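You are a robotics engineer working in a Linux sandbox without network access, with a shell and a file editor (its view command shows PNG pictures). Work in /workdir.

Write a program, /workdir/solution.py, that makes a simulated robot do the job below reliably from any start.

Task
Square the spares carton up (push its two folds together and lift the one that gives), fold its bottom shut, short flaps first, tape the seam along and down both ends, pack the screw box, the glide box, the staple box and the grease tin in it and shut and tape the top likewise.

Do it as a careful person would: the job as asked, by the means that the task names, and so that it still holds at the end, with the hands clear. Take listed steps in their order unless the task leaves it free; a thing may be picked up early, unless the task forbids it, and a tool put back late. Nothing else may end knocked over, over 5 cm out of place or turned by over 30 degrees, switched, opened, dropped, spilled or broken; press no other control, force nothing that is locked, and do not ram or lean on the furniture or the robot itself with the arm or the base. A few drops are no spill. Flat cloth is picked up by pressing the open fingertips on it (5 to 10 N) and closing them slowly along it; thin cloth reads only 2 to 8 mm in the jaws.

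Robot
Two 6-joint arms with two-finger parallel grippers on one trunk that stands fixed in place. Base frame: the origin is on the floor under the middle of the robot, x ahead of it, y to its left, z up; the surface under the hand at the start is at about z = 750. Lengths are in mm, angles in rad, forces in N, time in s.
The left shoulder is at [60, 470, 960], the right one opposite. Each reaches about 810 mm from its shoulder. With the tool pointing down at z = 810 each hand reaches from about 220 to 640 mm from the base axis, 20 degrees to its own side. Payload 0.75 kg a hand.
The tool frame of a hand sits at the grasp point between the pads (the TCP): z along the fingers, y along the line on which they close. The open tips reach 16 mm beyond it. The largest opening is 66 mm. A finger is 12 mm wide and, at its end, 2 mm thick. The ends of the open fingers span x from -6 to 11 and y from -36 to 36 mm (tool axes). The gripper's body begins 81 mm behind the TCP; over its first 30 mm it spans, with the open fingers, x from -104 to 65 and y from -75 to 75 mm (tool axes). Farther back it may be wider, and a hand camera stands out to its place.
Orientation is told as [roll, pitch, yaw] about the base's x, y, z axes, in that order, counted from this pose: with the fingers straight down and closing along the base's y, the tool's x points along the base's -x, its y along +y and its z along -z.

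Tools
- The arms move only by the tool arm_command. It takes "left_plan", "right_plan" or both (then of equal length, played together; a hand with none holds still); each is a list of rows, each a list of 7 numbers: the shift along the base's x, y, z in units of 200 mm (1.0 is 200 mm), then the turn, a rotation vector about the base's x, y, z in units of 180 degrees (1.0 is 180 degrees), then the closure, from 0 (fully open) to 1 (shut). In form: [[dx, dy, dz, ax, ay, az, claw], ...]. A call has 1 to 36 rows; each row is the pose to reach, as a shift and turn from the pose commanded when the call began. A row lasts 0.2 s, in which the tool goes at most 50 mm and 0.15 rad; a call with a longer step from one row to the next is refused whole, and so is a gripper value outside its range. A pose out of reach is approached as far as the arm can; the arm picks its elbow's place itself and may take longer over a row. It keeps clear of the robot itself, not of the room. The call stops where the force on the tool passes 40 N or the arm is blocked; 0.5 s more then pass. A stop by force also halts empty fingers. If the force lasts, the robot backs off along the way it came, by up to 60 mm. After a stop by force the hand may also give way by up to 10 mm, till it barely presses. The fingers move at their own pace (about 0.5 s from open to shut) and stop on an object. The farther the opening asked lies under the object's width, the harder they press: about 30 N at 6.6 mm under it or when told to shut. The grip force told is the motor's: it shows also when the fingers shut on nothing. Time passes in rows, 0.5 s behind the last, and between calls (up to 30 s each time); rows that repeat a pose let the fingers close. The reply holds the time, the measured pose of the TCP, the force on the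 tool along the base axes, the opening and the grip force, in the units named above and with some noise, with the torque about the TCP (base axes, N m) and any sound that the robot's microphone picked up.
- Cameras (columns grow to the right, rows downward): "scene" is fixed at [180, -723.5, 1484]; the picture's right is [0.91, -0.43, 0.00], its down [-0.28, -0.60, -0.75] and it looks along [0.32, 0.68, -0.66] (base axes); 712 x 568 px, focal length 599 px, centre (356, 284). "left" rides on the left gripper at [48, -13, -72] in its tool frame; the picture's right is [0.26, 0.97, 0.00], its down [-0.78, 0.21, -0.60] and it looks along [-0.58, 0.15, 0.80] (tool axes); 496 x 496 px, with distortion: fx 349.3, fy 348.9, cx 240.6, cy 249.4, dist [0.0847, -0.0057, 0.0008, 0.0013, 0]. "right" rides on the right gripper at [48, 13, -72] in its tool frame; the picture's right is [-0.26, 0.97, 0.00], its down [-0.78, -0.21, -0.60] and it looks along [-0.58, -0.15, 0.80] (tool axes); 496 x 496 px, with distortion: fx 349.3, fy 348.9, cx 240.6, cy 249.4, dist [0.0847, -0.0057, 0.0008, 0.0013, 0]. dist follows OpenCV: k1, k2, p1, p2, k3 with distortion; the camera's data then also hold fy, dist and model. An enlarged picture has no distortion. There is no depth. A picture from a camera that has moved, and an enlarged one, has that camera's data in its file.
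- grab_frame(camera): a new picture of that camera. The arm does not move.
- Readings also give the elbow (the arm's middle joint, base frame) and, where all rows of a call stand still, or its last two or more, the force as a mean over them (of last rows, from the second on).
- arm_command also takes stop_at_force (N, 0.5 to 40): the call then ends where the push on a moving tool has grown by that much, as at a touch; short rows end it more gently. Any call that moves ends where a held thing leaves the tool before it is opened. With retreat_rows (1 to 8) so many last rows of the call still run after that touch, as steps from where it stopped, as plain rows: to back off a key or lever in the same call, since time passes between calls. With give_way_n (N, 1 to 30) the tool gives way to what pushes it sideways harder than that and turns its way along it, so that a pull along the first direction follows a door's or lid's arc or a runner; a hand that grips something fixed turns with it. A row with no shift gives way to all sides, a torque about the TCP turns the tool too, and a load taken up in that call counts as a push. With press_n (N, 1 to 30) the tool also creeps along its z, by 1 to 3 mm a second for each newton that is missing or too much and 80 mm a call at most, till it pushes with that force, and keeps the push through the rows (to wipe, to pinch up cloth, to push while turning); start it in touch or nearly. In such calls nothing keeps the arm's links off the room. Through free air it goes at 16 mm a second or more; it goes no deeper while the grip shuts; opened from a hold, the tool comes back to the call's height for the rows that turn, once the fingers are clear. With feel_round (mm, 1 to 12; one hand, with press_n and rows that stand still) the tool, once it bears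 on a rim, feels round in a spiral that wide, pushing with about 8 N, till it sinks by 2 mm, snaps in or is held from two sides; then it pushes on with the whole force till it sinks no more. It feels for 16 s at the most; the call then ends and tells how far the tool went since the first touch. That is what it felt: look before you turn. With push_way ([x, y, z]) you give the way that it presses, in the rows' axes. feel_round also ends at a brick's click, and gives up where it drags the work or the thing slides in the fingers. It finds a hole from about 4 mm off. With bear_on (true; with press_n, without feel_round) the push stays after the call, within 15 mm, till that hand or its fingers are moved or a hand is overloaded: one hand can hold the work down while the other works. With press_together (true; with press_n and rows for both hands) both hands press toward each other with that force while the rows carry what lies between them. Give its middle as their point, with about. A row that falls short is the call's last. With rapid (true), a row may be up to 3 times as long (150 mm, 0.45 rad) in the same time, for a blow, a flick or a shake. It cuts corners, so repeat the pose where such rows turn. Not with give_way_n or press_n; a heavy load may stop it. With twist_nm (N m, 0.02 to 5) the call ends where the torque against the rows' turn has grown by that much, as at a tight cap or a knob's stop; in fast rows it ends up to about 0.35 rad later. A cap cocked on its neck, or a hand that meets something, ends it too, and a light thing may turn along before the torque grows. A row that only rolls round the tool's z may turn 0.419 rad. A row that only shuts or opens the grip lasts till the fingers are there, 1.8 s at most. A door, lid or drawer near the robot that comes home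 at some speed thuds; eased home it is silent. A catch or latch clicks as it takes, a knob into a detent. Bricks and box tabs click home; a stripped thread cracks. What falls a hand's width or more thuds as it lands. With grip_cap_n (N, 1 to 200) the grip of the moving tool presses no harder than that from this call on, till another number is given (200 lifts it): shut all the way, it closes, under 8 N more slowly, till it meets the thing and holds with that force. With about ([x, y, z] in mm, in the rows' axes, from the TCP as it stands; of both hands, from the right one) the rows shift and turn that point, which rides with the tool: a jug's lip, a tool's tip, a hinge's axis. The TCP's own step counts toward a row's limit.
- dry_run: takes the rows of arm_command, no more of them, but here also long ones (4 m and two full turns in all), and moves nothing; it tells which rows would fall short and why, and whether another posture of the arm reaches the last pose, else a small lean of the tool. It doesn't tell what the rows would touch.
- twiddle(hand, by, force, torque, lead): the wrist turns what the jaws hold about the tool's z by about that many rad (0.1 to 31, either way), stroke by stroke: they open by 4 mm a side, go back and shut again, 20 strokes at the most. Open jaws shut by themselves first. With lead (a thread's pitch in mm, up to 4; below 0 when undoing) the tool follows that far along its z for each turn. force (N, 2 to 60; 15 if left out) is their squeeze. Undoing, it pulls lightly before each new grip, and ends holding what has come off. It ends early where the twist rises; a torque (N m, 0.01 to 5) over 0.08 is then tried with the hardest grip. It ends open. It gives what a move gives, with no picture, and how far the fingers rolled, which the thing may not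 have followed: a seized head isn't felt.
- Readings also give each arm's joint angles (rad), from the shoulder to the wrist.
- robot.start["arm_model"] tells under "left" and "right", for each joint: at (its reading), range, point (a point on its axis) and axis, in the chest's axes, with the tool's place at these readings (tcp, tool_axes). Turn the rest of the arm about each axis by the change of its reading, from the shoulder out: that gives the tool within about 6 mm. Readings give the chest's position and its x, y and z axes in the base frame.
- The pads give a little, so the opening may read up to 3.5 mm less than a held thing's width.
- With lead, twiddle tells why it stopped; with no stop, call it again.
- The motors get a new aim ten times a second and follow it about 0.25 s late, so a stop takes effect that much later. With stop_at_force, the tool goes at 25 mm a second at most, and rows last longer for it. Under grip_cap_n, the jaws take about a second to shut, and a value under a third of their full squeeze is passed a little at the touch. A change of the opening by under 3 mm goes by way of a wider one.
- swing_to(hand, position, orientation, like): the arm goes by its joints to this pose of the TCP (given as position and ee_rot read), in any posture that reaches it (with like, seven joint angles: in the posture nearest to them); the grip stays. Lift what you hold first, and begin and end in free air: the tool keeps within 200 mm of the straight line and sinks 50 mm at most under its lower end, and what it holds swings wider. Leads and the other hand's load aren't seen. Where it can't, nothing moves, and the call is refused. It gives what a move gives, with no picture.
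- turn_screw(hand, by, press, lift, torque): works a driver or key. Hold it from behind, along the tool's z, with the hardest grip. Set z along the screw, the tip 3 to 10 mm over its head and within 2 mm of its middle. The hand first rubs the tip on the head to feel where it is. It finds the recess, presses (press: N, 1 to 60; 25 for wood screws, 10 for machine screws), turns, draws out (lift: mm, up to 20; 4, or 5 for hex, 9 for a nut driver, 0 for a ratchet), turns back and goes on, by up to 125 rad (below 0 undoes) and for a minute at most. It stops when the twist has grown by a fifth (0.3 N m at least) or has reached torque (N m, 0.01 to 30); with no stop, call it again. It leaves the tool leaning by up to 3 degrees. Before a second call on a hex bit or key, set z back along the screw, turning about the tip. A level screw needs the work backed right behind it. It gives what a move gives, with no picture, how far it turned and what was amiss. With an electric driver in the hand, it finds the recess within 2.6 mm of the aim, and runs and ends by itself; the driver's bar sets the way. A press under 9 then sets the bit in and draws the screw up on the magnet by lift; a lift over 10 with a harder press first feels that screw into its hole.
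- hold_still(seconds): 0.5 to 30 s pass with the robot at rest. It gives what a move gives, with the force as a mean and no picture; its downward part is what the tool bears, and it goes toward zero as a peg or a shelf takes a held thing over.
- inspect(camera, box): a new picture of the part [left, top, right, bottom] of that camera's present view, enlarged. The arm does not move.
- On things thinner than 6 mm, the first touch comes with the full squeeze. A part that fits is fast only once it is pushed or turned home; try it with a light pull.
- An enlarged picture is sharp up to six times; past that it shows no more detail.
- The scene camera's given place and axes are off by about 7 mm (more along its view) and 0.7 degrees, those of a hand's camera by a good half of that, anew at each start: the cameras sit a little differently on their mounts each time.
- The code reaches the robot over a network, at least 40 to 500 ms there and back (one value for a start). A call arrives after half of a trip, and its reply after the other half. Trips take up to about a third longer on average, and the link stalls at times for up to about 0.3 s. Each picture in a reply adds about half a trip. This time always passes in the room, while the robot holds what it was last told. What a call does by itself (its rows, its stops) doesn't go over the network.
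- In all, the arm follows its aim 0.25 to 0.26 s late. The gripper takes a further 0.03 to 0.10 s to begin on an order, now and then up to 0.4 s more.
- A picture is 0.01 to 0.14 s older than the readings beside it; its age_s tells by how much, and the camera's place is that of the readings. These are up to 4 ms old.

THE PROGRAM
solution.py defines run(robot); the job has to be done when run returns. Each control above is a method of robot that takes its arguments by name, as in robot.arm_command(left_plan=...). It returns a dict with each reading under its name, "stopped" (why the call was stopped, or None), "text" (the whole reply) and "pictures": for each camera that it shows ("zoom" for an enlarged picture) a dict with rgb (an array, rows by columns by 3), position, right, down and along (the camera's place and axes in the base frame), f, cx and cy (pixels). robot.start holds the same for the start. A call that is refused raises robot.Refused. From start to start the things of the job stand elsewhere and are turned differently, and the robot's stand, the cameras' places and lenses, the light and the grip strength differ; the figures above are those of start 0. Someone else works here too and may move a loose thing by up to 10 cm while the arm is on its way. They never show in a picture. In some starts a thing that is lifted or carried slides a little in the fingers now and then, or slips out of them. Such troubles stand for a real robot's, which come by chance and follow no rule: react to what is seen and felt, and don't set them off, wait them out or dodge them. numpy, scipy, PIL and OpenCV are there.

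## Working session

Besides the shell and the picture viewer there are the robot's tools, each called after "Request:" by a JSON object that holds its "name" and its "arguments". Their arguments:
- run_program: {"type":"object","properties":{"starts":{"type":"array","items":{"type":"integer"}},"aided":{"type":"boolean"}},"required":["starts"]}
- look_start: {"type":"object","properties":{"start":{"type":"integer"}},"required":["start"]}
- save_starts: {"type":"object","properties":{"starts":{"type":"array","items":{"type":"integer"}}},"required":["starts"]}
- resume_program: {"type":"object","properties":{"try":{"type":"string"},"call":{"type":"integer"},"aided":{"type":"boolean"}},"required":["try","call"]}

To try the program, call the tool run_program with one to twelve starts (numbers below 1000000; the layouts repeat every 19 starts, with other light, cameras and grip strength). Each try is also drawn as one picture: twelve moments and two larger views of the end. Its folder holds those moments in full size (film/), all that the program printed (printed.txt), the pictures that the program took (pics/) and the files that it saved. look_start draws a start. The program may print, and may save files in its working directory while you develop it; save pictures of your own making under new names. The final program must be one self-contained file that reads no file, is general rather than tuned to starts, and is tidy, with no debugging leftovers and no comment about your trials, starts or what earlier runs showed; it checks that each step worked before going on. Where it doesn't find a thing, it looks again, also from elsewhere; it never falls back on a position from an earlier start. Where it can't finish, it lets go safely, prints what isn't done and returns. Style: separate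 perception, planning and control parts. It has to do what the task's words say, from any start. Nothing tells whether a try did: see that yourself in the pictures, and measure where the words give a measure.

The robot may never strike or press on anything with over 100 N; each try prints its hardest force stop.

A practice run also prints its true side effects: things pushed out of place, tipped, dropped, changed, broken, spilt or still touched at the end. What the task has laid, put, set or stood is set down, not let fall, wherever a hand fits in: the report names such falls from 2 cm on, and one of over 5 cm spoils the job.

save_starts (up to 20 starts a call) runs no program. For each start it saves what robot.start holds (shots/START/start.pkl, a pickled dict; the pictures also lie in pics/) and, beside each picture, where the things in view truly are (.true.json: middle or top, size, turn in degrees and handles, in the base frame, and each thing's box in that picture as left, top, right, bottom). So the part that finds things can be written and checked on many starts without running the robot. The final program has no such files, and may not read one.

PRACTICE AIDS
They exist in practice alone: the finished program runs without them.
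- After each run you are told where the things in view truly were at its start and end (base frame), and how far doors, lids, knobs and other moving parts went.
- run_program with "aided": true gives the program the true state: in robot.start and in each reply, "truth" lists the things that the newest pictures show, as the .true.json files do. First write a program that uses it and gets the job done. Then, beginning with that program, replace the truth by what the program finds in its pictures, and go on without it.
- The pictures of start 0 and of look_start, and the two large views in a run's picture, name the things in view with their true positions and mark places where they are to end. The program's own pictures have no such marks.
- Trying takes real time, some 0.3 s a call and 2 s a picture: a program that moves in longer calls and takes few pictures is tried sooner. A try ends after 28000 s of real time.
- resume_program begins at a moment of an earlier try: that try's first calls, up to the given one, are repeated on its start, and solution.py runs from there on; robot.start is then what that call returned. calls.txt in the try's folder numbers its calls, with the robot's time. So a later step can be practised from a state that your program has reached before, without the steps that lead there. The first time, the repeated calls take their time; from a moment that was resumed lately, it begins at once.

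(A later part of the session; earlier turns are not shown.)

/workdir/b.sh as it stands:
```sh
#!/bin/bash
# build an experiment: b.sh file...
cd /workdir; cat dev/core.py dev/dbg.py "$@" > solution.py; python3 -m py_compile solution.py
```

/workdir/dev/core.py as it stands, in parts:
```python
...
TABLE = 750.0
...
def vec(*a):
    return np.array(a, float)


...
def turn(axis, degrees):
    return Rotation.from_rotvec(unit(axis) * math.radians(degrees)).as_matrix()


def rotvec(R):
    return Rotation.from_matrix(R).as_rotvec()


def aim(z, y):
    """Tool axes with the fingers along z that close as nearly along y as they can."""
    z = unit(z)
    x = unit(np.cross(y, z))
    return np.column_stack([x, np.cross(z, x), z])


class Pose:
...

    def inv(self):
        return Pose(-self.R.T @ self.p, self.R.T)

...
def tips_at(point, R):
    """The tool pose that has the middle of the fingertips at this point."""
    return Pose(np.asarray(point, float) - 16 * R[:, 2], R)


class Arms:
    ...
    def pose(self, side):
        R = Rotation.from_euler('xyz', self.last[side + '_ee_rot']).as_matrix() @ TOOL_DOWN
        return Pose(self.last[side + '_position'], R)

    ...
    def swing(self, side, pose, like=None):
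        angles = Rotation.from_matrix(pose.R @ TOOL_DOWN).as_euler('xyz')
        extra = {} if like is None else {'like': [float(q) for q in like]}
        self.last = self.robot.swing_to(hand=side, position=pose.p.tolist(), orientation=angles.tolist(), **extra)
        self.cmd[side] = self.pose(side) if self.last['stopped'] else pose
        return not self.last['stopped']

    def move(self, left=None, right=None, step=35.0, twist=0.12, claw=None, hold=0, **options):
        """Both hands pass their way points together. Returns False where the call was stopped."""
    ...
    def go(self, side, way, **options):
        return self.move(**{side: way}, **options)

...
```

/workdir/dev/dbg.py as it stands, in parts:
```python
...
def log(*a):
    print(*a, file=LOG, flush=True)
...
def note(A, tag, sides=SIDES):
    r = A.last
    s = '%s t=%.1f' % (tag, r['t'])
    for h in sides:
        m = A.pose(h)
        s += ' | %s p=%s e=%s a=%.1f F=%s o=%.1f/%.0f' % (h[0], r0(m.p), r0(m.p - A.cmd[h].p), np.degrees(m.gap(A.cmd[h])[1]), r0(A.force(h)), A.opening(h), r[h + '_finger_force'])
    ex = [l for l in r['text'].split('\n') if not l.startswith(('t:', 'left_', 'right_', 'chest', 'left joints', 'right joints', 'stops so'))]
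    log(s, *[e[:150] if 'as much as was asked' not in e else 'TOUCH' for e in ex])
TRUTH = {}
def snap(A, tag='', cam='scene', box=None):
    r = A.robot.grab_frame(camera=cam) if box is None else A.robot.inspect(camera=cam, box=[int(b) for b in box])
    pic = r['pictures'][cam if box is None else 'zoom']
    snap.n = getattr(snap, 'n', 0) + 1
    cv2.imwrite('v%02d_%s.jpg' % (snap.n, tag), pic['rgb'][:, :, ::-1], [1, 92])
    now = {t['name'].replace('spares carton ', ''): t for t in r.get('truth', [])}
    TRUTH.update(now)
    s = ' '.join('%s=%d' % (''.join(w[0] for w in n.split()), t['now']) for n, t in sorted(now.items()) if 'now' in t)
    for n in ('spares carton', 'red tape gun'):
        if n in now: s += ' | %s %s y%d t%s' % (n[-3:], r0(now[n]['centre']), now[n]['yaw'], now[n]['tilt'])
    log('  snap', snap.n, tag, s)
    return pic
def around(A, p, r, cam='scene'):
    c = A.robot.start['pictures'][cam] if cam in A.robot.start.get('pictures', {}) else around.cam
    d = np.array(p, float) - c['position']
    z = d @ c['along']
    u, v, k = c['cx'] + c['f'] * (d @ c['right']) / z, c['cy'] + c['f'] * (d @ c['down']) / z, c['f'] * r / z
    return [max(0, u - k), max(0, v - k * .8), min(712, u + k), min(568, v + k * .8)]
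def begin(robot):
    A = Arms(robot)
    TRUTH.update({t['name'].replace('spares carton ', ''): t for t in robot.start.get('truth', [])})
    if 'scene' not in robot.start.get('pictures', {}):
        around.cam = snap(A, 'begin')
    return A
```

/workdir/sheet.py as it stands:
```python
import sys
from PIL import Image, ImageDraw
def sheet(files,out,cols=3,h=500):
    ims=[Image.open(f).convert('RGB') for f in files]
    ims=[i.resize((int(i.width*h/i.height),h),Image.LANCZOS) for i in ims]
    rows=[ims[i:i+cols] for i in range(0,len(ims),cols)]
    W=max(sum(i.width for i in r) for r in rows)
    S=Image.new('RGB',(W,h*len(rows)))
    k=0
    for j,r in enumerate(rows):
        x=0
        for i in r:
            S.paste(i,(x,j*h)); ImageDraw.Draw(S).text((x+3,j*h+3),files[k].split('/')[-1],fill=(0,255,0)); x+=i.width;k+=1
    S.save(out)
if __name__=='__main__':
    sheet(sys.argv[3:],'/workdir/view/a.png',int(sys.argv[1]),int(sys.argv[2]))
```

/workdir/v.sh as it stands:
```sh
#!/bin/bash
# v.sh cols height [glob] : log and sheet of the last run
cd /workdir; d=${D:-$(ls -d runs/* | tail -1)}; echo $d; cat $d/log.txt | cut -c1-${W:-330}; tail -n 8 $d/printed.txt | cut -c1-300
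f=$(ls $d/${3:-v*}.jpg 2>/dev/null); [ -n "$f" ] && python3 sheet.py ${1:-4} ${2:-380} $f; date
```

View /workdir/view/a.png

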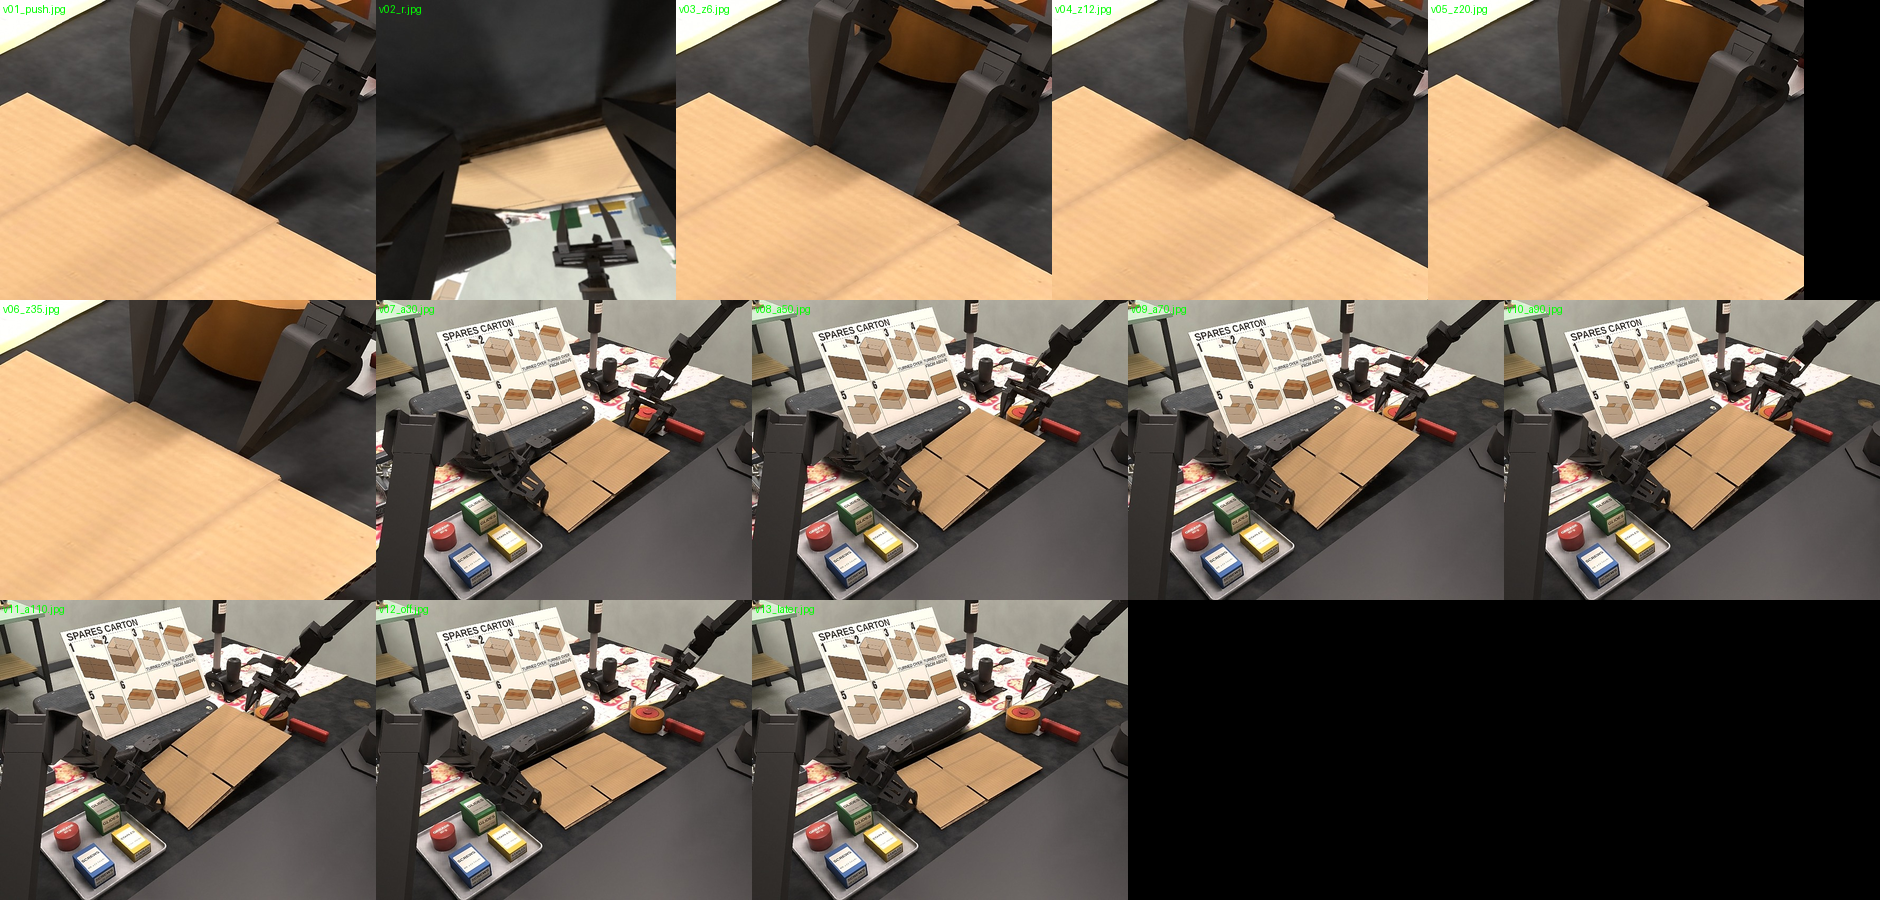

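```bash
cd /workdir; sed -i "s/'%s=%d' % (''.join/'%s=%g' % (''.join/" dev/dbg.py; cat > dev/e1.py <<'E'
def tipuvz(A, C, s):
    return C.inv() @ (A.pose(s) @ vec(0, 0, 16))
def run(robot):
    A = begin(robot)
    for tl, tr, up in ((24, 35, 3), (24, 35, 5), (35, 25, 6), (30, 50, 2)):
        c = TRUTH['spares carton']
        C = Pose([c['centre'][0], c['centre'][1], TABLE], turn(Z, c['yaw']))
        u, v = C.R[:, 0], C.R[:, 1]
        L = lambda a, z, t=tl: tips_at(C @ vec(a, 0, z), turn(v, -t) @ aim(-Z, v))
        R = lambda a, z, t=tr: tips_at(C @ vec(a, 0, z), turn(v, t) @ aim(-Z, -v))
        A.move(L(-130, 25), R(280, 25), hold=2)
        A.go('left', L(-130, -10), stop_at_force=6, step=6)
        zl = tipuvz(A, C, 'left')[2]
        A.go('right', R(280, -10), stop_at_force=6, step=6)
        zr = tipuvz(A, C, 'right')[2]
        A.move(L(-105, zl - 2), R(275, zr + up + 3), step=6); note(A, 'in')
        snap(A, 'l', 'left', [100, 120, 400, 330])
        for k in (245, 230, 215):
            A.move(L(-105 + (255 - k) * .6, zl - 3), R(k, zr + up + 2), step=4); note(A, 'push'); snap(A, 'push', 'right', [100, 120, 400, 330])
            if TRUTH['left wall']['now'] > 4: return
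        A.move(L(-130, zl + 5), R(280, zr + 8), step=8); snap(A, 'end')
E
./b.sh dev/e1.py
```

```text
(no output)
```

Request:
{"name": "run_program", "arguments": {"starts": [14], "aided": true}}

```text
start 14: the program ran to its end; ended at 63 s after 52 calls; force stops 5, the hardest at 40 N; side effects: tape gun is still touched; picture: runs/008_start14/film.png
truly, at the start (base frame, mm): spares carton middle [329.0, 0.0, 752.0], turned -90.0 degrees; screw box middle [259.0, 306.0, 771.0], turned 5.0 degrees; spares carton inside top [287.0, 0.0, 828.0], turned -90.0 degrees; glide box middle [342.0, 418.0, 781.0], turned 5.0 degrees; staple box middle [350.0, 316.0, 768.0], turned 5.0 degrees; grease tin middle [250.0, 410.0, 774.0], turned 5.0 degrees; spares carton left wall middle [330.0, 35.0, 758.0], turned to 2.0 degrees (shut 90.0, open 0.0); spares carton left top flap middle [412.0, 35.0, 758.0], turned to 0.0 degrees (shut 90.0, open 0.0); spares carton front top flap middle [416.0, 0.0, 752.0], turned to 0.0 degrees (shut 90.0, open 0.0); spares carton left bottom flap middle [247.0, 35.0, 758.0], turned to 0.0 degrees (shut 90.0, open 0.0); spares carton front bottom flap middle [243.0, 0.0, 752.0], turned to 0.0 degrees (shut 90.0, open 0.0); spares carton back wall middle [329.0, -150.0, 761.0], turned to 178.0 degrees (shut 90.0, open 0.0); spares carton back top flap middle [416.0, -150.0, 761.0], turned to 0.0 degrees (shut 90.0, open 0.0); spares carton back bottom flap middle [243.0, -150.0, 761.0], turned to 0.0 degrees (shut 90.0, open 0.0); carton leaflet middle [670.0, -110.0, 963.0], turned -90.0 degrees; picking tray middle [300.0, 362.0, 757.0], turned 5.0 degrees
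truly, at the end (base frame, mm): spares carton middle [348.0, -16.0, 752.0], turned -87.0 degrees; screw box middle [259.0, 306.0, 771.0], turned 5.0 degrees; spares carton inside top [306.0, -18.0, 828.0], turned -87.0 degrees; glide box middle [342.0, 418.0, 781.0], turned 5.0 degrees; staple box middle [350.0, 316.0, 768.0], turned 5.0 degrees; grease tin middle [250.0, 410.0, 774.0], turned 5.0 degrees; spares carton right wall middle [357.0, -201.0, 754.0], turned to 2.0 degrees (shut 90.0, open 0.0); spares carton right bottom flap middle [274.0, -204.0, 754.0], turned to 0.0 degrees (shut 90.0, open 0.0); spares carton back wall middle [355.0, -166.0, 761.0], turned to 178.0 degrees (shut 90.0, open 0.0); spares carton left wall middle [346.0, 19.0, 758.0], turned to 2.0 degrees (shut 90.0, open 0.0); spares carton right top flap middle [439.0, -197.0, 754.0], turned to 0.1 degrees (shut 90.0, open 0.0); spares carton back bottom flap middle [269.0, -170.0, 761.0], turned to 0.0 degrees (shut 90.0, open 0.0); spares carton left bottom flap middle [264.0, 15.0, 758.0], turned to 0.0 degrees (shut 90.0, open 0.0); spares carton left top flap middle [429.0, 23.0, 758.0], turned to 0.0 degrees (shut 90.0, open 0.0); spares carton back top flap middle [441.0, -161.0, 761.0], turned to 0.0 degrees (shut 90.0, open 0.0); red tape gun middle [360.0, -430.0, 779.0], turned 0.0 degrees
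truly, parts that move: spares carton left wall turns from 90 (shut) to 0 (open) degrees: 2 at the start, 2 to 2 on the way, 2 at the end; spares carton left top flap turns from 90 (shut) to 0 (open) degrees: 0 at the start, 0 to 0 on the way, 0 at the end; spares carton front top flap turns from 90 (shut) to 0 (open) degrees: 0 at the start, 0 to 0.2 on the way, 0.2 at the end; spares carton left bottom flap turns from 90 (shut) to 0 (open) degrees: 0 at the start, 0 to 0 on the way, 0 at the end; spares carton front bottom flap turns from 90 (shut) to 0 (open) degrees: 0 at the start, 0 to 0.1 on the way, 0.1 at the end; spares carton back wall turns from 90 (shut) to 0 (open) degrees: 178 at the start, 178 to 178 on the way, 178 at the end; spares carton back top flap turns from 90 (shut) to 0 (open) degrees: 0 at the start, 0 to 0 on the way, 0 at the end; spares carton back bottom flap turns from 90 (shut) to 0 (open) degrees: 0 at the start, 0 to 0 on the way, 0 at the end
```

```bash
cd /workdir; ./v.sh 5 330
```

```text
runs/008_start14
in t=9.6 | l p=326,127,768 e=0,0,0 a=0.0 F=2,0,3 o=65.8/0 | r p=330,-285,780 e=0,0,0 a=0.0 F=-1,0,1 o=65.5/0 stopped in row 5 (left hand): the force on the tool passed its limit at 40 N (the readings are from after the stop); the commanded pose is now the mea
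  snap 1 l bbf=0 btf=0 bw=178 fbf=0 ftf=0 lbf=0 ltf=0 lw=2 | ton 329,0,752 y-90 t0 | gun 359,-430,779 y0 t0
push t=12.0 | l p=333,119,768 e=4,14,3 a=1.4 F=-13,24,20 o=65.0/0 | r p=332,-270,779 e=3,-16,0 a=2.3 F=-12,-18,16 o=64.4/0
  snap 2 push bbf=0 btf=0 bw=178 fbf=0 ftf=0.2 lbf=0 ltf=0 lw=2 rbf=-0 rw=2 | ton 333,-2,753 y-90 t1
push t=13.8 | l p=339,117,768 e=0,0,0 a=0.0 F=0,3,5 o=65.5/0 | r p=343,-270,780 e=0,0,0 a=0.0 F=-1,-2,4 o=65.1/0 stopped in row 4 (left hand): the force on the tool passed its limit at 40 N (the readings are from after the stop); the commanded pose is now the mea
  snap 3 push bbf=0 btf=0 bw=178 fbf=-0 ftf=0.2 lbf=0 ltf=0 lw=2 rbf=-0 rw=2 | ton 341,-4,753 y-90 t1
push t=16.7 | l p=344,117,768 e=0,0,0 a=0.0 F=-1,3,6 o=65.5/0 | r p=348,-269,780 e=0,0,0 a=0.0 F=-2,-4,6 o=65.3/0 stopped in row 11 (left hand): the force on the tool passed its limit at 40 N (the readings are from after the stop); the commanded pose is now the me
  snap 4 push bbf=0 btf=0 bw=178 fbf=-0 ftf=0.2 lbf=0 ltf=0 lw=2 rbf=-0 rw=2 | ton 341,-4,753 y-88 t1
  snap 5 end bbf=0 btf=0 bw=178 fbf=-0 lbf=0 ltf=0 lw=2 rbf=-0 rw=2 | ton 342,-4,752 y-89 t0 | gun 359,-430,779 y0 t0
in t=24.4 | l p=341,110,779 e=1,2,2 a=0.4 F=-7,7,2 o=65.9/0 | r p=346,-290,778 e=-1,-2,-1 a=0.8 F=0,0,-8 o=66.3/0
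  snap 6 l bbf=0 btf=0 bw=178 fbf=-0 ftf=0.2 lbf=0 ltf=0 lw=2 | ton 342,-4,752 y-89 t0 | gun 359,-430,779 y0 t0
push t=26.9 | l p=341,104,777 e=1,2,1 a=0.2 F=-6,7,4 o=65.9/0 | r p=347,-259,782 e=0,-1,4 a=0.3 F=-4,-2,2 o=66.3/0
  snap 7 push bbf=0 btf=0 bw=178 fbf=-0 ftf=0.2 lbf=0 ltf=0 lw=2 rbf=-0 rw=2 | ton 338,5,752 y-88 t0
push t=28.5 | l p=341,95,777 e=1,3,1 a=0.2 F=-7,6,2 o=65.9/0 | r p=348,-245,784 e=2,-2,5 a=0.5 F=-5,-2,4 o=66.3/0
  snap 8 push bbf=0 btf=0 bw=178 fbf=-0 ftf=0.2 lbf=0 ltf=0 lw=2 rw=2 | ton 338,5,752 y-88 t0 | gun 359,-430,779 y0 t0
push t=30.1 | l p=341,86,777 e=0,3,1 a=0.3 F=-6,7,3 o=65.9/0 | r p=347,-230,783 e=1,-1,5 a=0.5 F=-6,-3,4 o=66.3/0
  snap 9 push bbf=0 btf=0 bw=178 fbf=-0 ftf=0.2 lbf=0 ltf=0 lw=2 rw=2 | ton 338,5,752 y-88 t0 | gun 359,-430,779 y0 t0
  snap 10 end bbf=0 btf=0 bw=178 fbf=0 ftf=0.2 lbf=0 ltf=0 lw=2 rw=2 | ton 339,6,752 y-88 t0 | gun 359,-430,779 y0 t0
in t=39.8 | l p=336,123,770 e=1,3,3 a=0.2 F=-5,7,7 o=66.0/0 | r p=346,-278,773 e=-3,-3,-6 a=1.4 F=1,1,-8 o=65.9/0
  snap 11 l bbf=0 btf=0 bw=178 fbf=0 ftf=0.2 lbf=0 ltf=0 lw=2 | ton 339,2,752 y-88 t0 | gun 359,-430,779 y0 t0
push t=42.2 | l p=337,122,769 e=2,8,3 a=0.4 F=-14,19,17 o=66.0/0 | r p=353,-268,777 e=5,-22,-2 a=3.7 F=-10,-19,10 o=65.9/0
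  snap 12 push bbf=0 btf=0 bw=178 fbf=0.1 ftf=0.2 lbf=0 ltf=0 lw=2 rbf=-0 rw=2 | ton 342,1,752 y-87 t0
push t=43.7 | l p=338,121,769 e=0,0,0 a=0.0 F=2,1,4 o=66.0/0 | r p=353,-268,776 e=0,0,0 a=0.0 F=0,-2,2 o=65.9/0 stopped in row 4 (left hand): the force on the tool passed its limit at 40 N (the readings are from after the stop); the commanded pose is now the mea
  snap 13 push bbf=0 btf=0 bw=178 fbf=0.1 ftf=0.2 lbf=0 ltf=0 lw=2 rbf=-0 rw=2 | ton 343,1,752 y-87 t0
push t=46.4 | l p=340,122,769 e=0,0,0 a=0.0 F=2,1,3 o=66.0/0 | r p=354,-268,777 e=0,0,0 a=0.0 F=-1,-2,2 o=65.9/0 stopped in row 10 (left hand): the force on the tool passed its limit at 40 N (the readings are from after the stop); the commanded pose is now the me
  snap 14 push bbf=0 btf=0 bw=178 fbf=0.1 ftf=0.2 lbf=0 ltf=0 lw=2 rbf=0 rw=2 | ton 345,2,752 y-87 t0
  snap 15 end bbf=0 btf=0 bw=178 fbf=0.1 lbf=0 ltf=0 lw=2 rbf=0 rw=2 | ton 345,2,752 y-87 t0 | gun 359,-430,779 y0 t0
in t=54.3 | l p=339,117,775 e=0,2,1 a=0.5 F=-5,6,4 o=66.0/0 | r p=358,-286,786 e=-2,-1,-1 a=0.3 F=2,-1,-8 o=65.9/0
  snap 16 l bbf=0 btf=0 bw=178 fbf=0.1 ftf=0.2 lbf=0 ltf=0 lw=2 | ton 345,2,752 y-87 t0 | gun 360,-430,779 y0 t0
push t=56.7 | l p=339,112,775 e=0,3,2 a=0.3 F=-6,7,5 o=66.0/0 | r p=358,-257,788 e=0,-2,2 a=0.4 F=-2,-2,-1 o=65.9/0
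  snap 17 push bbf=0 btf=0 bw=178 fbf=0.1 ftf=0.2 lbf=0 ltf=0 lw=2 rw=2 | ton 345,0,752 y-87 t0 | gun 360,-430,779 y0 t0
push t=58.4 | l p=342,104,775 e=2,4,2 a=0.5 F=-6,9,7 o=66.0/0 | r p=358,-242,789 e=0,-2,3 a=0.6 F=-3,-2,1 o=65.9/0
  snap 18 push bbf=0 btf=0 bw=178 fbf=0.1 ftf=0.2 lbf=0 ltf=0 lw=2 | ton 347,-8,752 y-88 t0 | gun 360,-430,779 y0 t0
push t=60.1 | l p=343,95,775 e=3,4,2 a=0.4 F=-6,9,8 o=66.0/0 | r p=358,-227,790 e=1,-2,5 a=0.8 F=-4,-2,3 o=65.9/0
  snap 19 push bbf=0 btf=0 bw=178 fbf=0.1 ftf=0.2 lbf=0 ltf=0 lw=2 | ton 348,-16,752 y-87 t0 | gun 360,-430,779 y0 t0
  snap 20 end bbf=0 btf=0 bw=178 fbf=0.1 ftf=0.2 lbf=0 ltf=0 lw=2 | ton 348,-16,752 y-87 t0 | gun 360,-430,779 y0 t0
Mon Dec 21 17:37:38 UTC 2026
```

View /workdir/view/a.png

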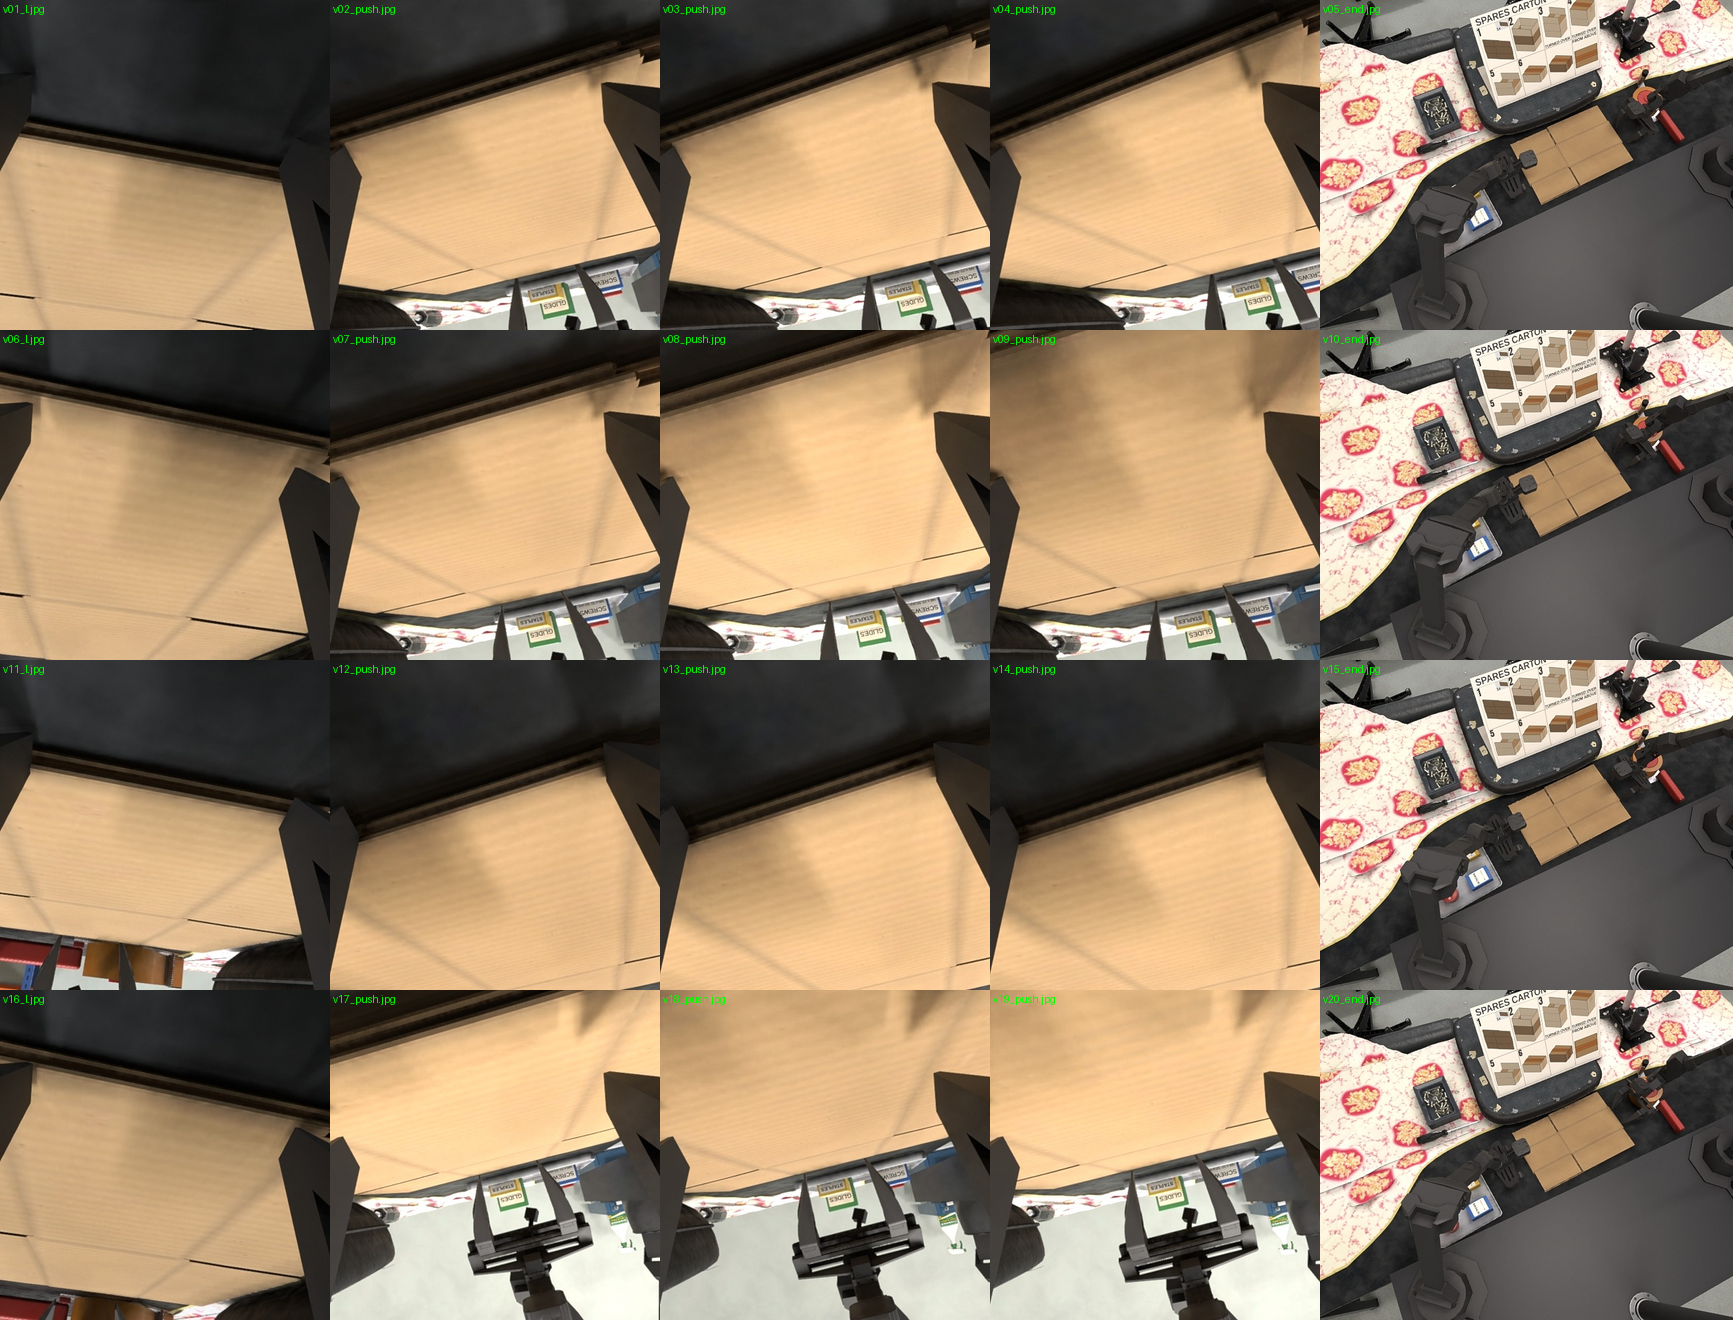

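```bash
cd /workdir; cat > ortho.py <<'E'
import pickle, numpy as np, cv2, sys
def load(i): return pickle.load(open(f'/workdir/shots/{i}/start.pkl','rb'))
def ray(c,u,v): return c['along']+c['right']*(u-c['cx'])/c['f']+c['down']*(v-c['cy'])/c['f']
def ortho(c,z,x=(100,750),y=(-750,550),s=1.5):
    b,a=np.meshgrid(np.arange(y[1],y[0],-s),np.arange(x[1],x[0],-s))
    P=np.dstack([a,b,a*0+z])-c['position']; d=P@c['along']
    im=cv2.remap(c['rgb'],(c['cx']+c['f']*(P@c['right'])/d).astype('f4'),(c['cy']+c['f']*(P@c['down'])/d).astype('f4'),1)
    im=(255*(im/255.)**.6).astype('u1')
    for g in range(100,800,100):
        k=int((x[1]-g)/s); cv2.line(im,(0,k),(2000,k),(0,200,255),1); cv2.putText(im,str(g),(2,k-2),0,.4,(0,0,255))
    for g in range(-700,600,100):
        k=int((y[1]-g)/s); cv2.line(im,(k,0),(k,2000),(0,200,255),1); cv2.putText(im,str(g),(k+2,12),0,.4,(0,0,255))
    return im
if __name__=='__main__':
    A=[];B=[]
    for i,pts in {14:[(145,472),(700,227)],10:[(90,215),(430,535)],6:[(182,97),(150,562)],17:[(243,568),(648,250)],5:[(520,105),(455,420)]}.items():
        c=load(i)['pictures']['scene']
        for u,v in pts:
            d=ray(c,*u if 0 else (u,v)); A.append([d[2],-d[0]]/np.hypot(d[0],d[2])); B.append(A[-1]@c['position'][[0,2]])
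    print(np.linalg.lstsq(np.array(A),np.array(B),rcond=None))
    cv2.imwrite('view/a.png',np.vstack([np.hstack([ortho(load(i)['pictures']['scene'],750) for i in r]) for r in ((14,4),(9,13))])[:,:,::-1])
E
python3 ortho.py
cat > dev/e1.py <<'E'
def tipuvz(A, C, s):
    return C.inv() @ (A.pose(s) @ vec(0, 0, 16))
def run(robot):
    A = begin(robot)
    c = TRUTH['spares carton']
    C = Pose([c['centre'][0], c['centre'][1], TABLE], turn(Z, c['yaw']))
    u, v = C.R[:, 0], C.R[:, 1]
    L = lambda a, z, t=24: tips_at(C @ vec(a, 0, z), turn(v, -t) @ aim(-Z, v))
    def R(a, z, t=35):
        Q = turn(v, t) @ aim(-Z, -u)
        return Pose(C @ vec(a, 0, z) - Q @ vec(3, -34, 16), Q)
    A.move(L(-130, 25), R(275, 30), hold=2)
    A.move(L(-130, -3), R(275, -4), step=6, hold=2); note(A, 'down')
    A.move(L(-113, -3), R(240, -2), step=4, hold=2); note(A, 'in'); snap(A, 'in', 'right')
    for a, z in ((240, 15), (238, 30), (232, 50), (222, 75)):
        A.go('right', R(a, z), step=4); note(A, 'up', ['right']); snap(A, 'up', box=around(A, C @ vec(75, 0, 40), 260))
E
./b.sh dev/e1.py
```

```text
(array([179.21900923, 831.23336657]), array([1099.99516708]), np.int32(2), array([3.02514966, 0.92112407]))
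```

View /workdir/view/a.png

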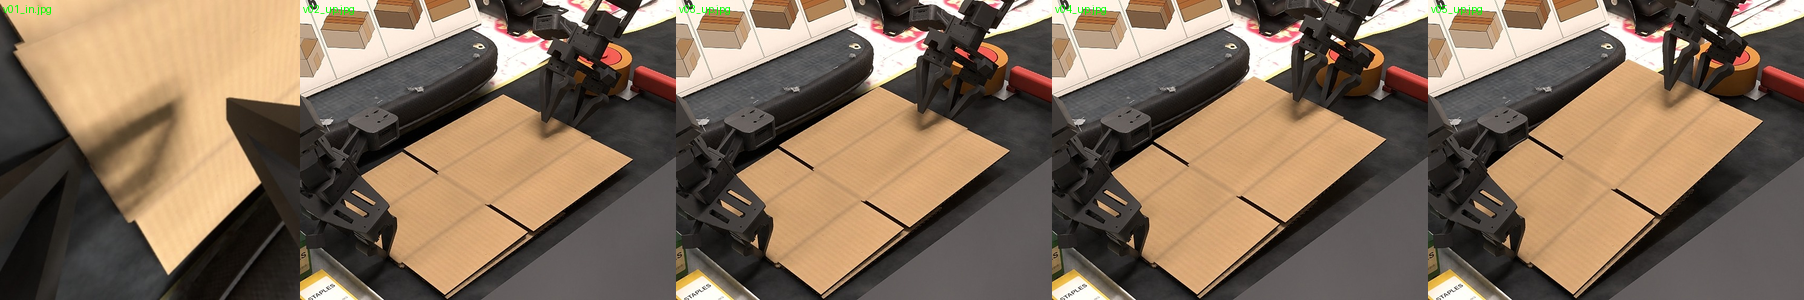

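Request:
{"name": "run_program", "arguments": {"starts": [17], "aided": true}}

```text
start 17: the program ran to its end; ended at 20 s after 12 calls; force stops 0; side effects: carton right is still touched; carton left is still touched; picture: runs/009_start17/film.png
truly, at the start (base frame, mm): spares carton middle [379.0, -100.0, 752.0], turned -90.0 degrees; screw box middle [328.0, 226.0, 771.0], turned -90.0 degrees; spares carton inside top [337.0, -100.0, 828.0], turned -90.0 degrees; glide box middle [432.0, 134.0, 781.0], turned -90.0 degrees; staple box middle [330.0, 134.0, 768.0], turned -90.0 degrees; grease tin middle [432.0, 226.0, 774.0], turned -90.0 degrees; picking tray middle [380.0, 180.0, 757.0], turned -90.0 degrees; spares carton left bottom flap middle [297.0, -65.0, 758.0], turned to 0.0 degrees (shut 90.0, open 0.0); spares carton front bottom flap middle [293.0, -100.0, 752.0], turned to 0.0 degrees (shut 90.0, open 0.0); spares carton left wall middle [379.0, -65.0, 758.0], turned to 2.0 degrees (shut 90.0, open 0.0); spares carton back bottom flap middle [293.0, -250.0, 761.0], turned to 0.0 degrees (shut 90.0, open 0.0); spares carton back wall middle [379.0, -250.0, 761.0], turned to 178.0 degrees (shut 90.0, open 0.0); spares carton left top flap middle [462.0, -65.0, 758.0], turned to 0.0 degrees (shut 90.0, open 0.0); spares carton right bottom flap middle [297.0, -285.0, 754.0], turned to -0.0 degrees (shut 90.0, open 0.0); spares carton front top flap middle [466.0, -100.0, 752.0], turned to 0.0 degrees (shut 90.0, open 0.0); screw middle [586.0, 24.0, 821.0], turned -90.0 degrees
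truly, at the end (base frame, mm): spares carton middle [381.0, -86.0, 775.0], turned -90.0 degrees; screw box middle [328.0, 226.0, 771.0], turned -90.0 degrees; spares carton inside top [339.0, -69.0, 850.0], turned -90.0 degrees; glide box middle [432.0, 134.0, 781.0], turned -90.0 degrees; staple box middle [330.0, 134.0, 768.0], turned -90.0 degrees; grease tin middle [432.0, 226.0, 774.0], turned -90.0 degrees; spares carton right wall middle [381.0, -266.0, 818.0], turned to 2.0 degrees (shut 90.0, open 0.0); spares carton left wall middle [381.0, -50.0, 774.0], turned to 2.0 degrees (shut 90.0, open 0.0); spares carton back wall middle [381.0, -230.0, 817.0], turned to 178.0 degrees (shut 90.0, open 0.0); spares carton right bottom flap middle [298.0, -266.0, 818.0], turned to -0.0 degrees (shut 90.0, open 0.0); spares carton right top flap middle [463.0, -266.0, 818.0], turned to -0.0 degrees (shut 90.0, open 0.0); spares carton left top flap middle [463.0, -50.0, 774.0], turned to 0.0 degrees (shut 90.0, open 0.0); spares carton back bottom flap middle [295.0, -230.0, 817.0], turned to 0.0 degrees (shut 90.0, open 0.0); spares carton left bottom flap middle [299.0, -50.0, 774.0], turned to 0.0 degrees (shut 90.0, open 0.0); spares carton back top flap middle [467.0, -230.0, 817.0], turned to 0.0 degrees (shut 90.0, open 0.0); spares carton front top flap middle [467.0, -86.0, 776.0], turned to 0.0 degrees (shut 90.0, open 0.0)
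truly, parts that move: spares carton left bottom flap turns from 90 (shut) to 0 (open) degrees: 0 at the start, 0 to 0 on the way, 0 at the end; spares carton front bottom flap turns from 90 (shut) to 0 (open) degrees: 0 at the start, 0 to 0 on the way, 0 at the end; spares carton left wall turns from 90 (shut) to 0 (open) degrees: 2 at the start, 2 to 2 on the way, 2 at the end; spares carton back bottom flap turns from 90 (shut) to 0 (open) degrees: 0 at the start, 0 to 0 on the way, 0 at the end; spares carton back wall turns from 90 (shut) to 0 (open) degrees: 178 at the start, 178 to 178 on the way, 178 at the end; spares carton left top flap turns from 90 (shut) to 0 (open) degrees: 0 at the start, 0 to 0 on the way, 0 at the end; spares carton right bottom flap turns from 90 (shut) to 0 (open) degrees: -0 at the start, -0 to -0 on the way, -0 at the end; spares carton front top flap turns from 90 (shut) to 0 (open) degrees: 0 at the start, 0 to 0 on the way, 0 at the end
```

```bash
cd /workdir; ./v.sh 5 300
```

```text
runs/009_start17
down t=6.4 | l p=376,41,766 e=-3,4,5 a=1.6 F=-9,11,14 o=64.6/0 | r p=377,-356,784 e=-5,0,5 a=0.9 F=-4,0,4 o=65.6/0
in t=9.4 | l p=387,32,766 e=8,12,5 a=2.2 F=-11,17,13 o=65.3/0 | r p=376,-324,783 e=-6,-2,3 a=0.9 F=-5,-2,2 o=65.6/0
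  snap 1 in bbf=0 btf=0 bw=178 ftf=0 lbf=0 ltf=0 lw=2 rbf=-0 rtf=-0 rw=2 | ton 380,-88,752 y-90 t0
up t=11.7 | r p=375,-324,795 e=-7,-2,-3 a=1.5 F=1,0,-8 o=65.6/0
  snap 2 up bbf=0 btf=0 bw=178 ftf=0 lbf=0 ltf=0 lw=2 rbf=-0 rtf=-0 rw=2 | ton 380,-87,755 y-90 t2
up t=13.9 | r p=376,-324,810 e=-6,-4,-3 a=1.4 F=1,-1,-9 o=65.6/0
  snap 3 up bbf=0 btf=0 bw=178 ftf=0 lbf=0 ltf=0 lw=2 rbf=-0 rtf=-0 rw=2 | ton 380,-87,760 y-90 t4
up t=16.4 | r p=377,-322,829 e=-5,-8,-3 a=1.5 F=0,-3,-6 o=65.6/0
  snap 4 up bbf=0 btf=0 bw=178 ftf=0 lbf=0 ltf=0 lw=2 rbf=-0 rtf=-0 rw=2 | ton 381,-87,765 y-90 t7
up t=19.2 | r p=376,-309,853 e=-6,-5,-5 a=1.4 F=0,-2,-8 o=65.6/0
  snap 5 up bbf=0 btf=0 bw=178 ftf=0 lbf=0 ltf=0 lw=2 rbf=-0 rtf=-0 rw=2 | ton 381,-86,775 y-90 t12
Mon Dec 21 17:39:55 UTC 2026
```

```bash
cd /workdir
cat >> dev/core.py <<'E'

    def settle(self, side, pose, tol=1.0, tries=4, axes=(1, 1, 1)):
        """Leads the command past the joints' friction until the reading is at the pose."""
        for _ in range(tries):
            now = self.pose(side)
            miss, twist = (pose.p - now.p) * axes, rotvec(pose.R @ now.R.T)
            if np.linalg.norm(miss) < tol:
                break
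            cmd = self.cmd[side]
            if not self.go(side, Pose(cmd.p + miss, Rotation.from_rotvec(0.7 * twist).as_matrix() @ cmd.R), step=8, hold=1):
                break
E
cat > dev/e1.py <<'E'
def tipuvz(A, C, s):
    return C.inv() @ (A.pose(s) @ vec(0, 0, 16))
def run(robot):
    A = begin(robot)
    c = TRUTH['spares carton']
    C = Pose([c['centre'][0], c['centre'][1], TABLE], turn(Z, c['yaw']))
    u, v = C.R[:, 0], C.R[:, 1]
    def H(b, z):
        Q = turn(u, 10) @ turn(v, -12) @ aim(-Z, -u)
        return Pose(C @ vec(-10, b, z) - Q @ vec(-3, 0, 16), Q)
    L = lambda a, z, t=24: tips_at(C @ vec(a, 0, z), turn(v, -t) @ aim(-Z, v))
    R = lambda a, z, t=35: tips_at(C @ vec(a, 0, z), turn(v, t) @ aim(-Z, -v))
    log(H(0,0).R)
    A.move(H(-135, 25), R(280, 25), hold=2, claw={'left': 1})
    A.go('left', H(-135, -6), step=6, hold=2); note(A, 'down', ['left'])
    z0 = (A.pose('left').p - H(-135, 0).p)[2]
    A.settle('left', H(-135, z0 + 4)); note(A, 'up', ['left']); snap(A, 'l', 'left')
    A.go('left', A.cmd['left'] + 22 * v, step=4); note(A, 'in', ['left']); snap(A, 'l', 'left')
    A.go('left', A.cmd['left'] - 14 * Z, step=4); note(A, 'press', ['left']); snap(A, 'l', 'left'); snap(A, 's', box=around(A, C @ vec(-10, -120, 0), 60))
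    A.go('right', R(280, -3), step=6, hold=2); note(A, 'down', ['right'])
    A.go('right', R(250, 2), step=4, hold=2); note(A, 'in', ['right']); snap(A, 'r', 'right')
    for a in (6, 12, 20, 30):
        t = math.radians(a)
        A.go('right', R(110 + 140 * math.cos(t), 4 + 140 * math.sin(t)), step=5); note(A, 'a%d' % a); snap(A, 'a%d' % a, box=around(A, C @ vec(75, 0, 40), 260))
E
./b.sh dev/e1.py
```

```text
(no output)
```

Request:
{"name": "run_program", "arguments": {"starts": [17], "aided": true}}

```text
start 17: the program crashed; ended at 14 s after 9 calls; force stops 0; side effects: none; picture: runs/010_start17/film.png
truly, at the start (base frame, mm): spares carton middle [379.0, -100.0, 752.0], turned -90.0 degrees; screw box middle [328.0, 226.0, 771.0], turned -90.0 degrees; spares carton inside top [337.0, -100.0, 828.0], turned -90.0 degrees; glide box middle [432.0, 134.0, 781.0], turned -90.0 degrees; staple box middle [330.0, 134.0, 768.0], turned -90.0 degrees; grease tin middle [432.0, 226.0, 774.0], turned -90.0 degrees; picking tray middle [380.0, 180.0, 757.0], turned -90.0 degrees; spares carton left bottom flap middle [297.0, -65.0, 758.0], turned to 0.0 degrees (shut 90.0, open 0.0); spares carton front bottom flap middle [293.0, -100.0, 752.0], turned to 0.0 degrees (shut 90.0, open 0.0); spares carton left wall middle [379.0, -65.0, 758.0], turned to 2.0 degrees (shut 90.0, open 0.0); spares carton back bottom flap middle [293.0, -250.0, 761.0], turned to 0.0 degrees (shut 90.0, open 0.0); spares carton back wall middle [379.0, -250.0, 761.0], turned to 178.0 degrees (shut 90.0, open 0.0); spares carton left top flap middle [462.0, -65.0, 758.0], turned to 0.0 degrees (shut 90.0, open 0.0); spares carton right bottom flap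 middle [297.0, -285.0, 754.0], turned to -0.0 degrees (shut 90.0, open 0.0); spares carton front top flap middle [466.0, -100.0, 752.0], turned to 0.0 degrees (shut 90.0, open 0.0); screw middle [586.0, 24.0, 821.0], turned -90.0 degrees
truly, at the end (base frame, mm): spares carton middle [379.0, -100.0, 752.0], turned -90.0 degrees; screw box middle [328.0, 226.0, 771.0], turned -90.0 degrees; spares carton inside top [337.0, -100.0, 828.0], turned -90.0 degrees; glide box middle [432.0, 134.0, 781.0], turned -90.0 degrees; staple box middle [330.0, 134.0, 768.0], turned -90.0 degrees; grease tin middle [432.0, 226.0, 774.0], turned -90.0 degrees; spares carton front bottom flap middle [293.0, -100.0, 752.0], turned to 0.0 degrees (shut 90.0, open 0.0); spares carton left bottom flap middle [297.0, -65.0, 758.0], turned to 0.0 degrees (shut 90.0, open 0.0); spares carton right wall middle [379.0, -285.0, 754.0], turned to 2.0 degrees (shut 90.0, open 0.0); spares carton left wall middle [379.0, -65.0, 758.0], turned to 2.0 degrees (shut 90.0, open 0.0); spares carton right bottom flap middle [297.0, -285.0, 754.0], turned to -0.0 degrees (shut 90.0, open 0.0); spares carton right top flap middle [462.0, -285.0, 754.0], turned to -0.0 degrees (shut 90.0, open 0.0); spares carton back wall middle [379.0, -250.0, 761.0], turned to 178.0 degrees (shut 90.0, open 0.0); red tape gun middle [409.0, -530.0, 779.0], turned 0.0 degrees; spares carton back bottom flap middle [293.0, -250.0, 761.0], turned to 0.0 degrees (shut 90.0, open 0.0); spares carton back top flap middle [466.0, -250.0, 761.0], turned to 0.0 degrees (shut 90.0, open 0.0)
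truly, parts that move: spares carton left bottom flap turns from 90 (shut) to 0 (open) degrees: 0 at the start, 0 to 0 on the way, 0 at the end; spares carton front bottom flap turns from 90 (shut) to 0 (open) degrees: 0 at the start, 0 to 0 on the way, 0 at the end; spares carton left wall turns from 90 (shut) to 0 (open) degrees: 2 at the start, 2 to 2 on the way, 2 at the end; spares carton back bottom flap turns from 90 (shut) to 0 (open) degrees: 0 at the start, 0 to 0 on the way, 0 at the end; spares carton back wall turns from 90 (shut) to 0 (open) degrees: 178 at the start, 178 to 178 on the way, 178 at the end; spares carton left top flap turns from 90 (shut) to 0 (open) degrees: 0 at the start, 0 to 0 on the way, 0 at the end; spares carton right bottom flap turns from 90 (shut) to 0 (open) degrees: -0 at the start, -0 to -0 on the way, -0 at the end; spares carton front top flap turns from 90 (shut) to 0 (open) degrees: 0 at the start, 0 to 0 on the way, 0 at the end
Traceback (most recent call last):
  File "solution.py", line 206, in run
    A.go('left', A.cmd['left'] - 14 * Z, step=4); note(A, 'press', ['left']); snap(A, 'l', 'left'); snap(A, 's', box=around(A, C @ vec(-10, -120, 0), 60))
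                 ~~~~~~~~~~~~~~^~~~~~~~
TypeError: unsupported operand type(s) for -: 'Pose' and 'float'
```

```bash
cd /workdir; ./v.sh 5 300
```

```text
runs/010_start17
[[-9.84807753e-01  3.61034862e-02  1.69853548e-01]
 [-2.18671248e-16  9.78147601e-01 -2.07911691e-01]
 [-1.73648178e-01 -2.04753045e-01 -9.63287341e-01]]
down t=5.8 | l p=238,-81,771 e=0,0,0 a=0.0 F=-3,11,5 o=0.2/21 left hand out of reach, approached as far as the arm can: row 5 (row 5: the arm would meet the robot's body; short by 7.0 mm and 0.0 rad)
up t=10.7 | l p=238,-86,773 e=-1,2,-9 a=0.7 F=0,-2,-2 o=0.2/21
  snap 1 l bbf=0 btf=0 bw=178 fbf=0 ftf=0 lbf=0 ltf=0 lw=2 rbf=-0 | ton 379,-100,752 y-90 t0 | gun 409,-530,779 y0 t0
in t=13.2 | l p=256,-90,780 e=-4,-2,-2 a=0.4 F=-5,15,2 o=0.2/21
  snap 2 l bbf=0 btf=0 bw=178 fbf=0 ftf=0 lbf=0 ltf=0 lw=2 rbf=-0 | ton 379,-100,752 y-90 t0 | gun 409,-530,779 y0 t0
  File "<frozen runpy>", line 203, in _run_module_as_main
  File "<frozen runpy>", line 88, in _run_code
  File "solution.py", line 206, in run
    A.go('left', A.cmd['left'] - 14 * Z, step=4); note(A, 'press', ['left']); snap(A, 'l', 'left'); snap(A, 's', box=around(A, C @ vec(-10, -120, 0), 60))
                 ~~~~~~~~~~~~~~^~~~~~~~
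TypeError: unsupported operand type(s) for -: 'Pose' and 'float'
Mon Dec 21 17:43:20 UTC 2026
```

View /workdir/view/a.png

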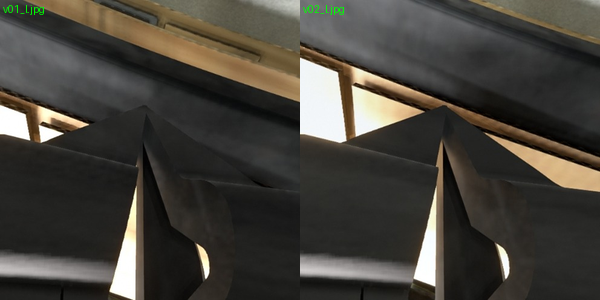

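```bash
cd /workdir; python3 - <<'E'
s=open('dev/core.py').read()
s=s.replace("    def inv(self):","    def __sub__(self, shift):\n        return Pose(self.p - shift, self.R)\n\n    def inv(self):")
open('dev/core.py','w').write(s)
s=open('dev/e1.py').read()
s=s.replace("turn(u, 10) @ turn(v, -12) @ aim(-Z, -u)","turn(u, 8) @ turn(v, -14) @ aim(-Z, u)").replace("vec(-10, b, z) - Q @ vec(-3, 0, 16)","vec(-35, b, z) - Q @ vec(9, -21, 16)")
s=s.replace("    log(H(0,0).R)\n","    A.swing('left', H(-135, 120))\n").replace("'left': 1}","'left': .4}")
open('dev/e1.py','w').write(s)
E
./b.sh dev/e1.py
```

```text
(no output)
```

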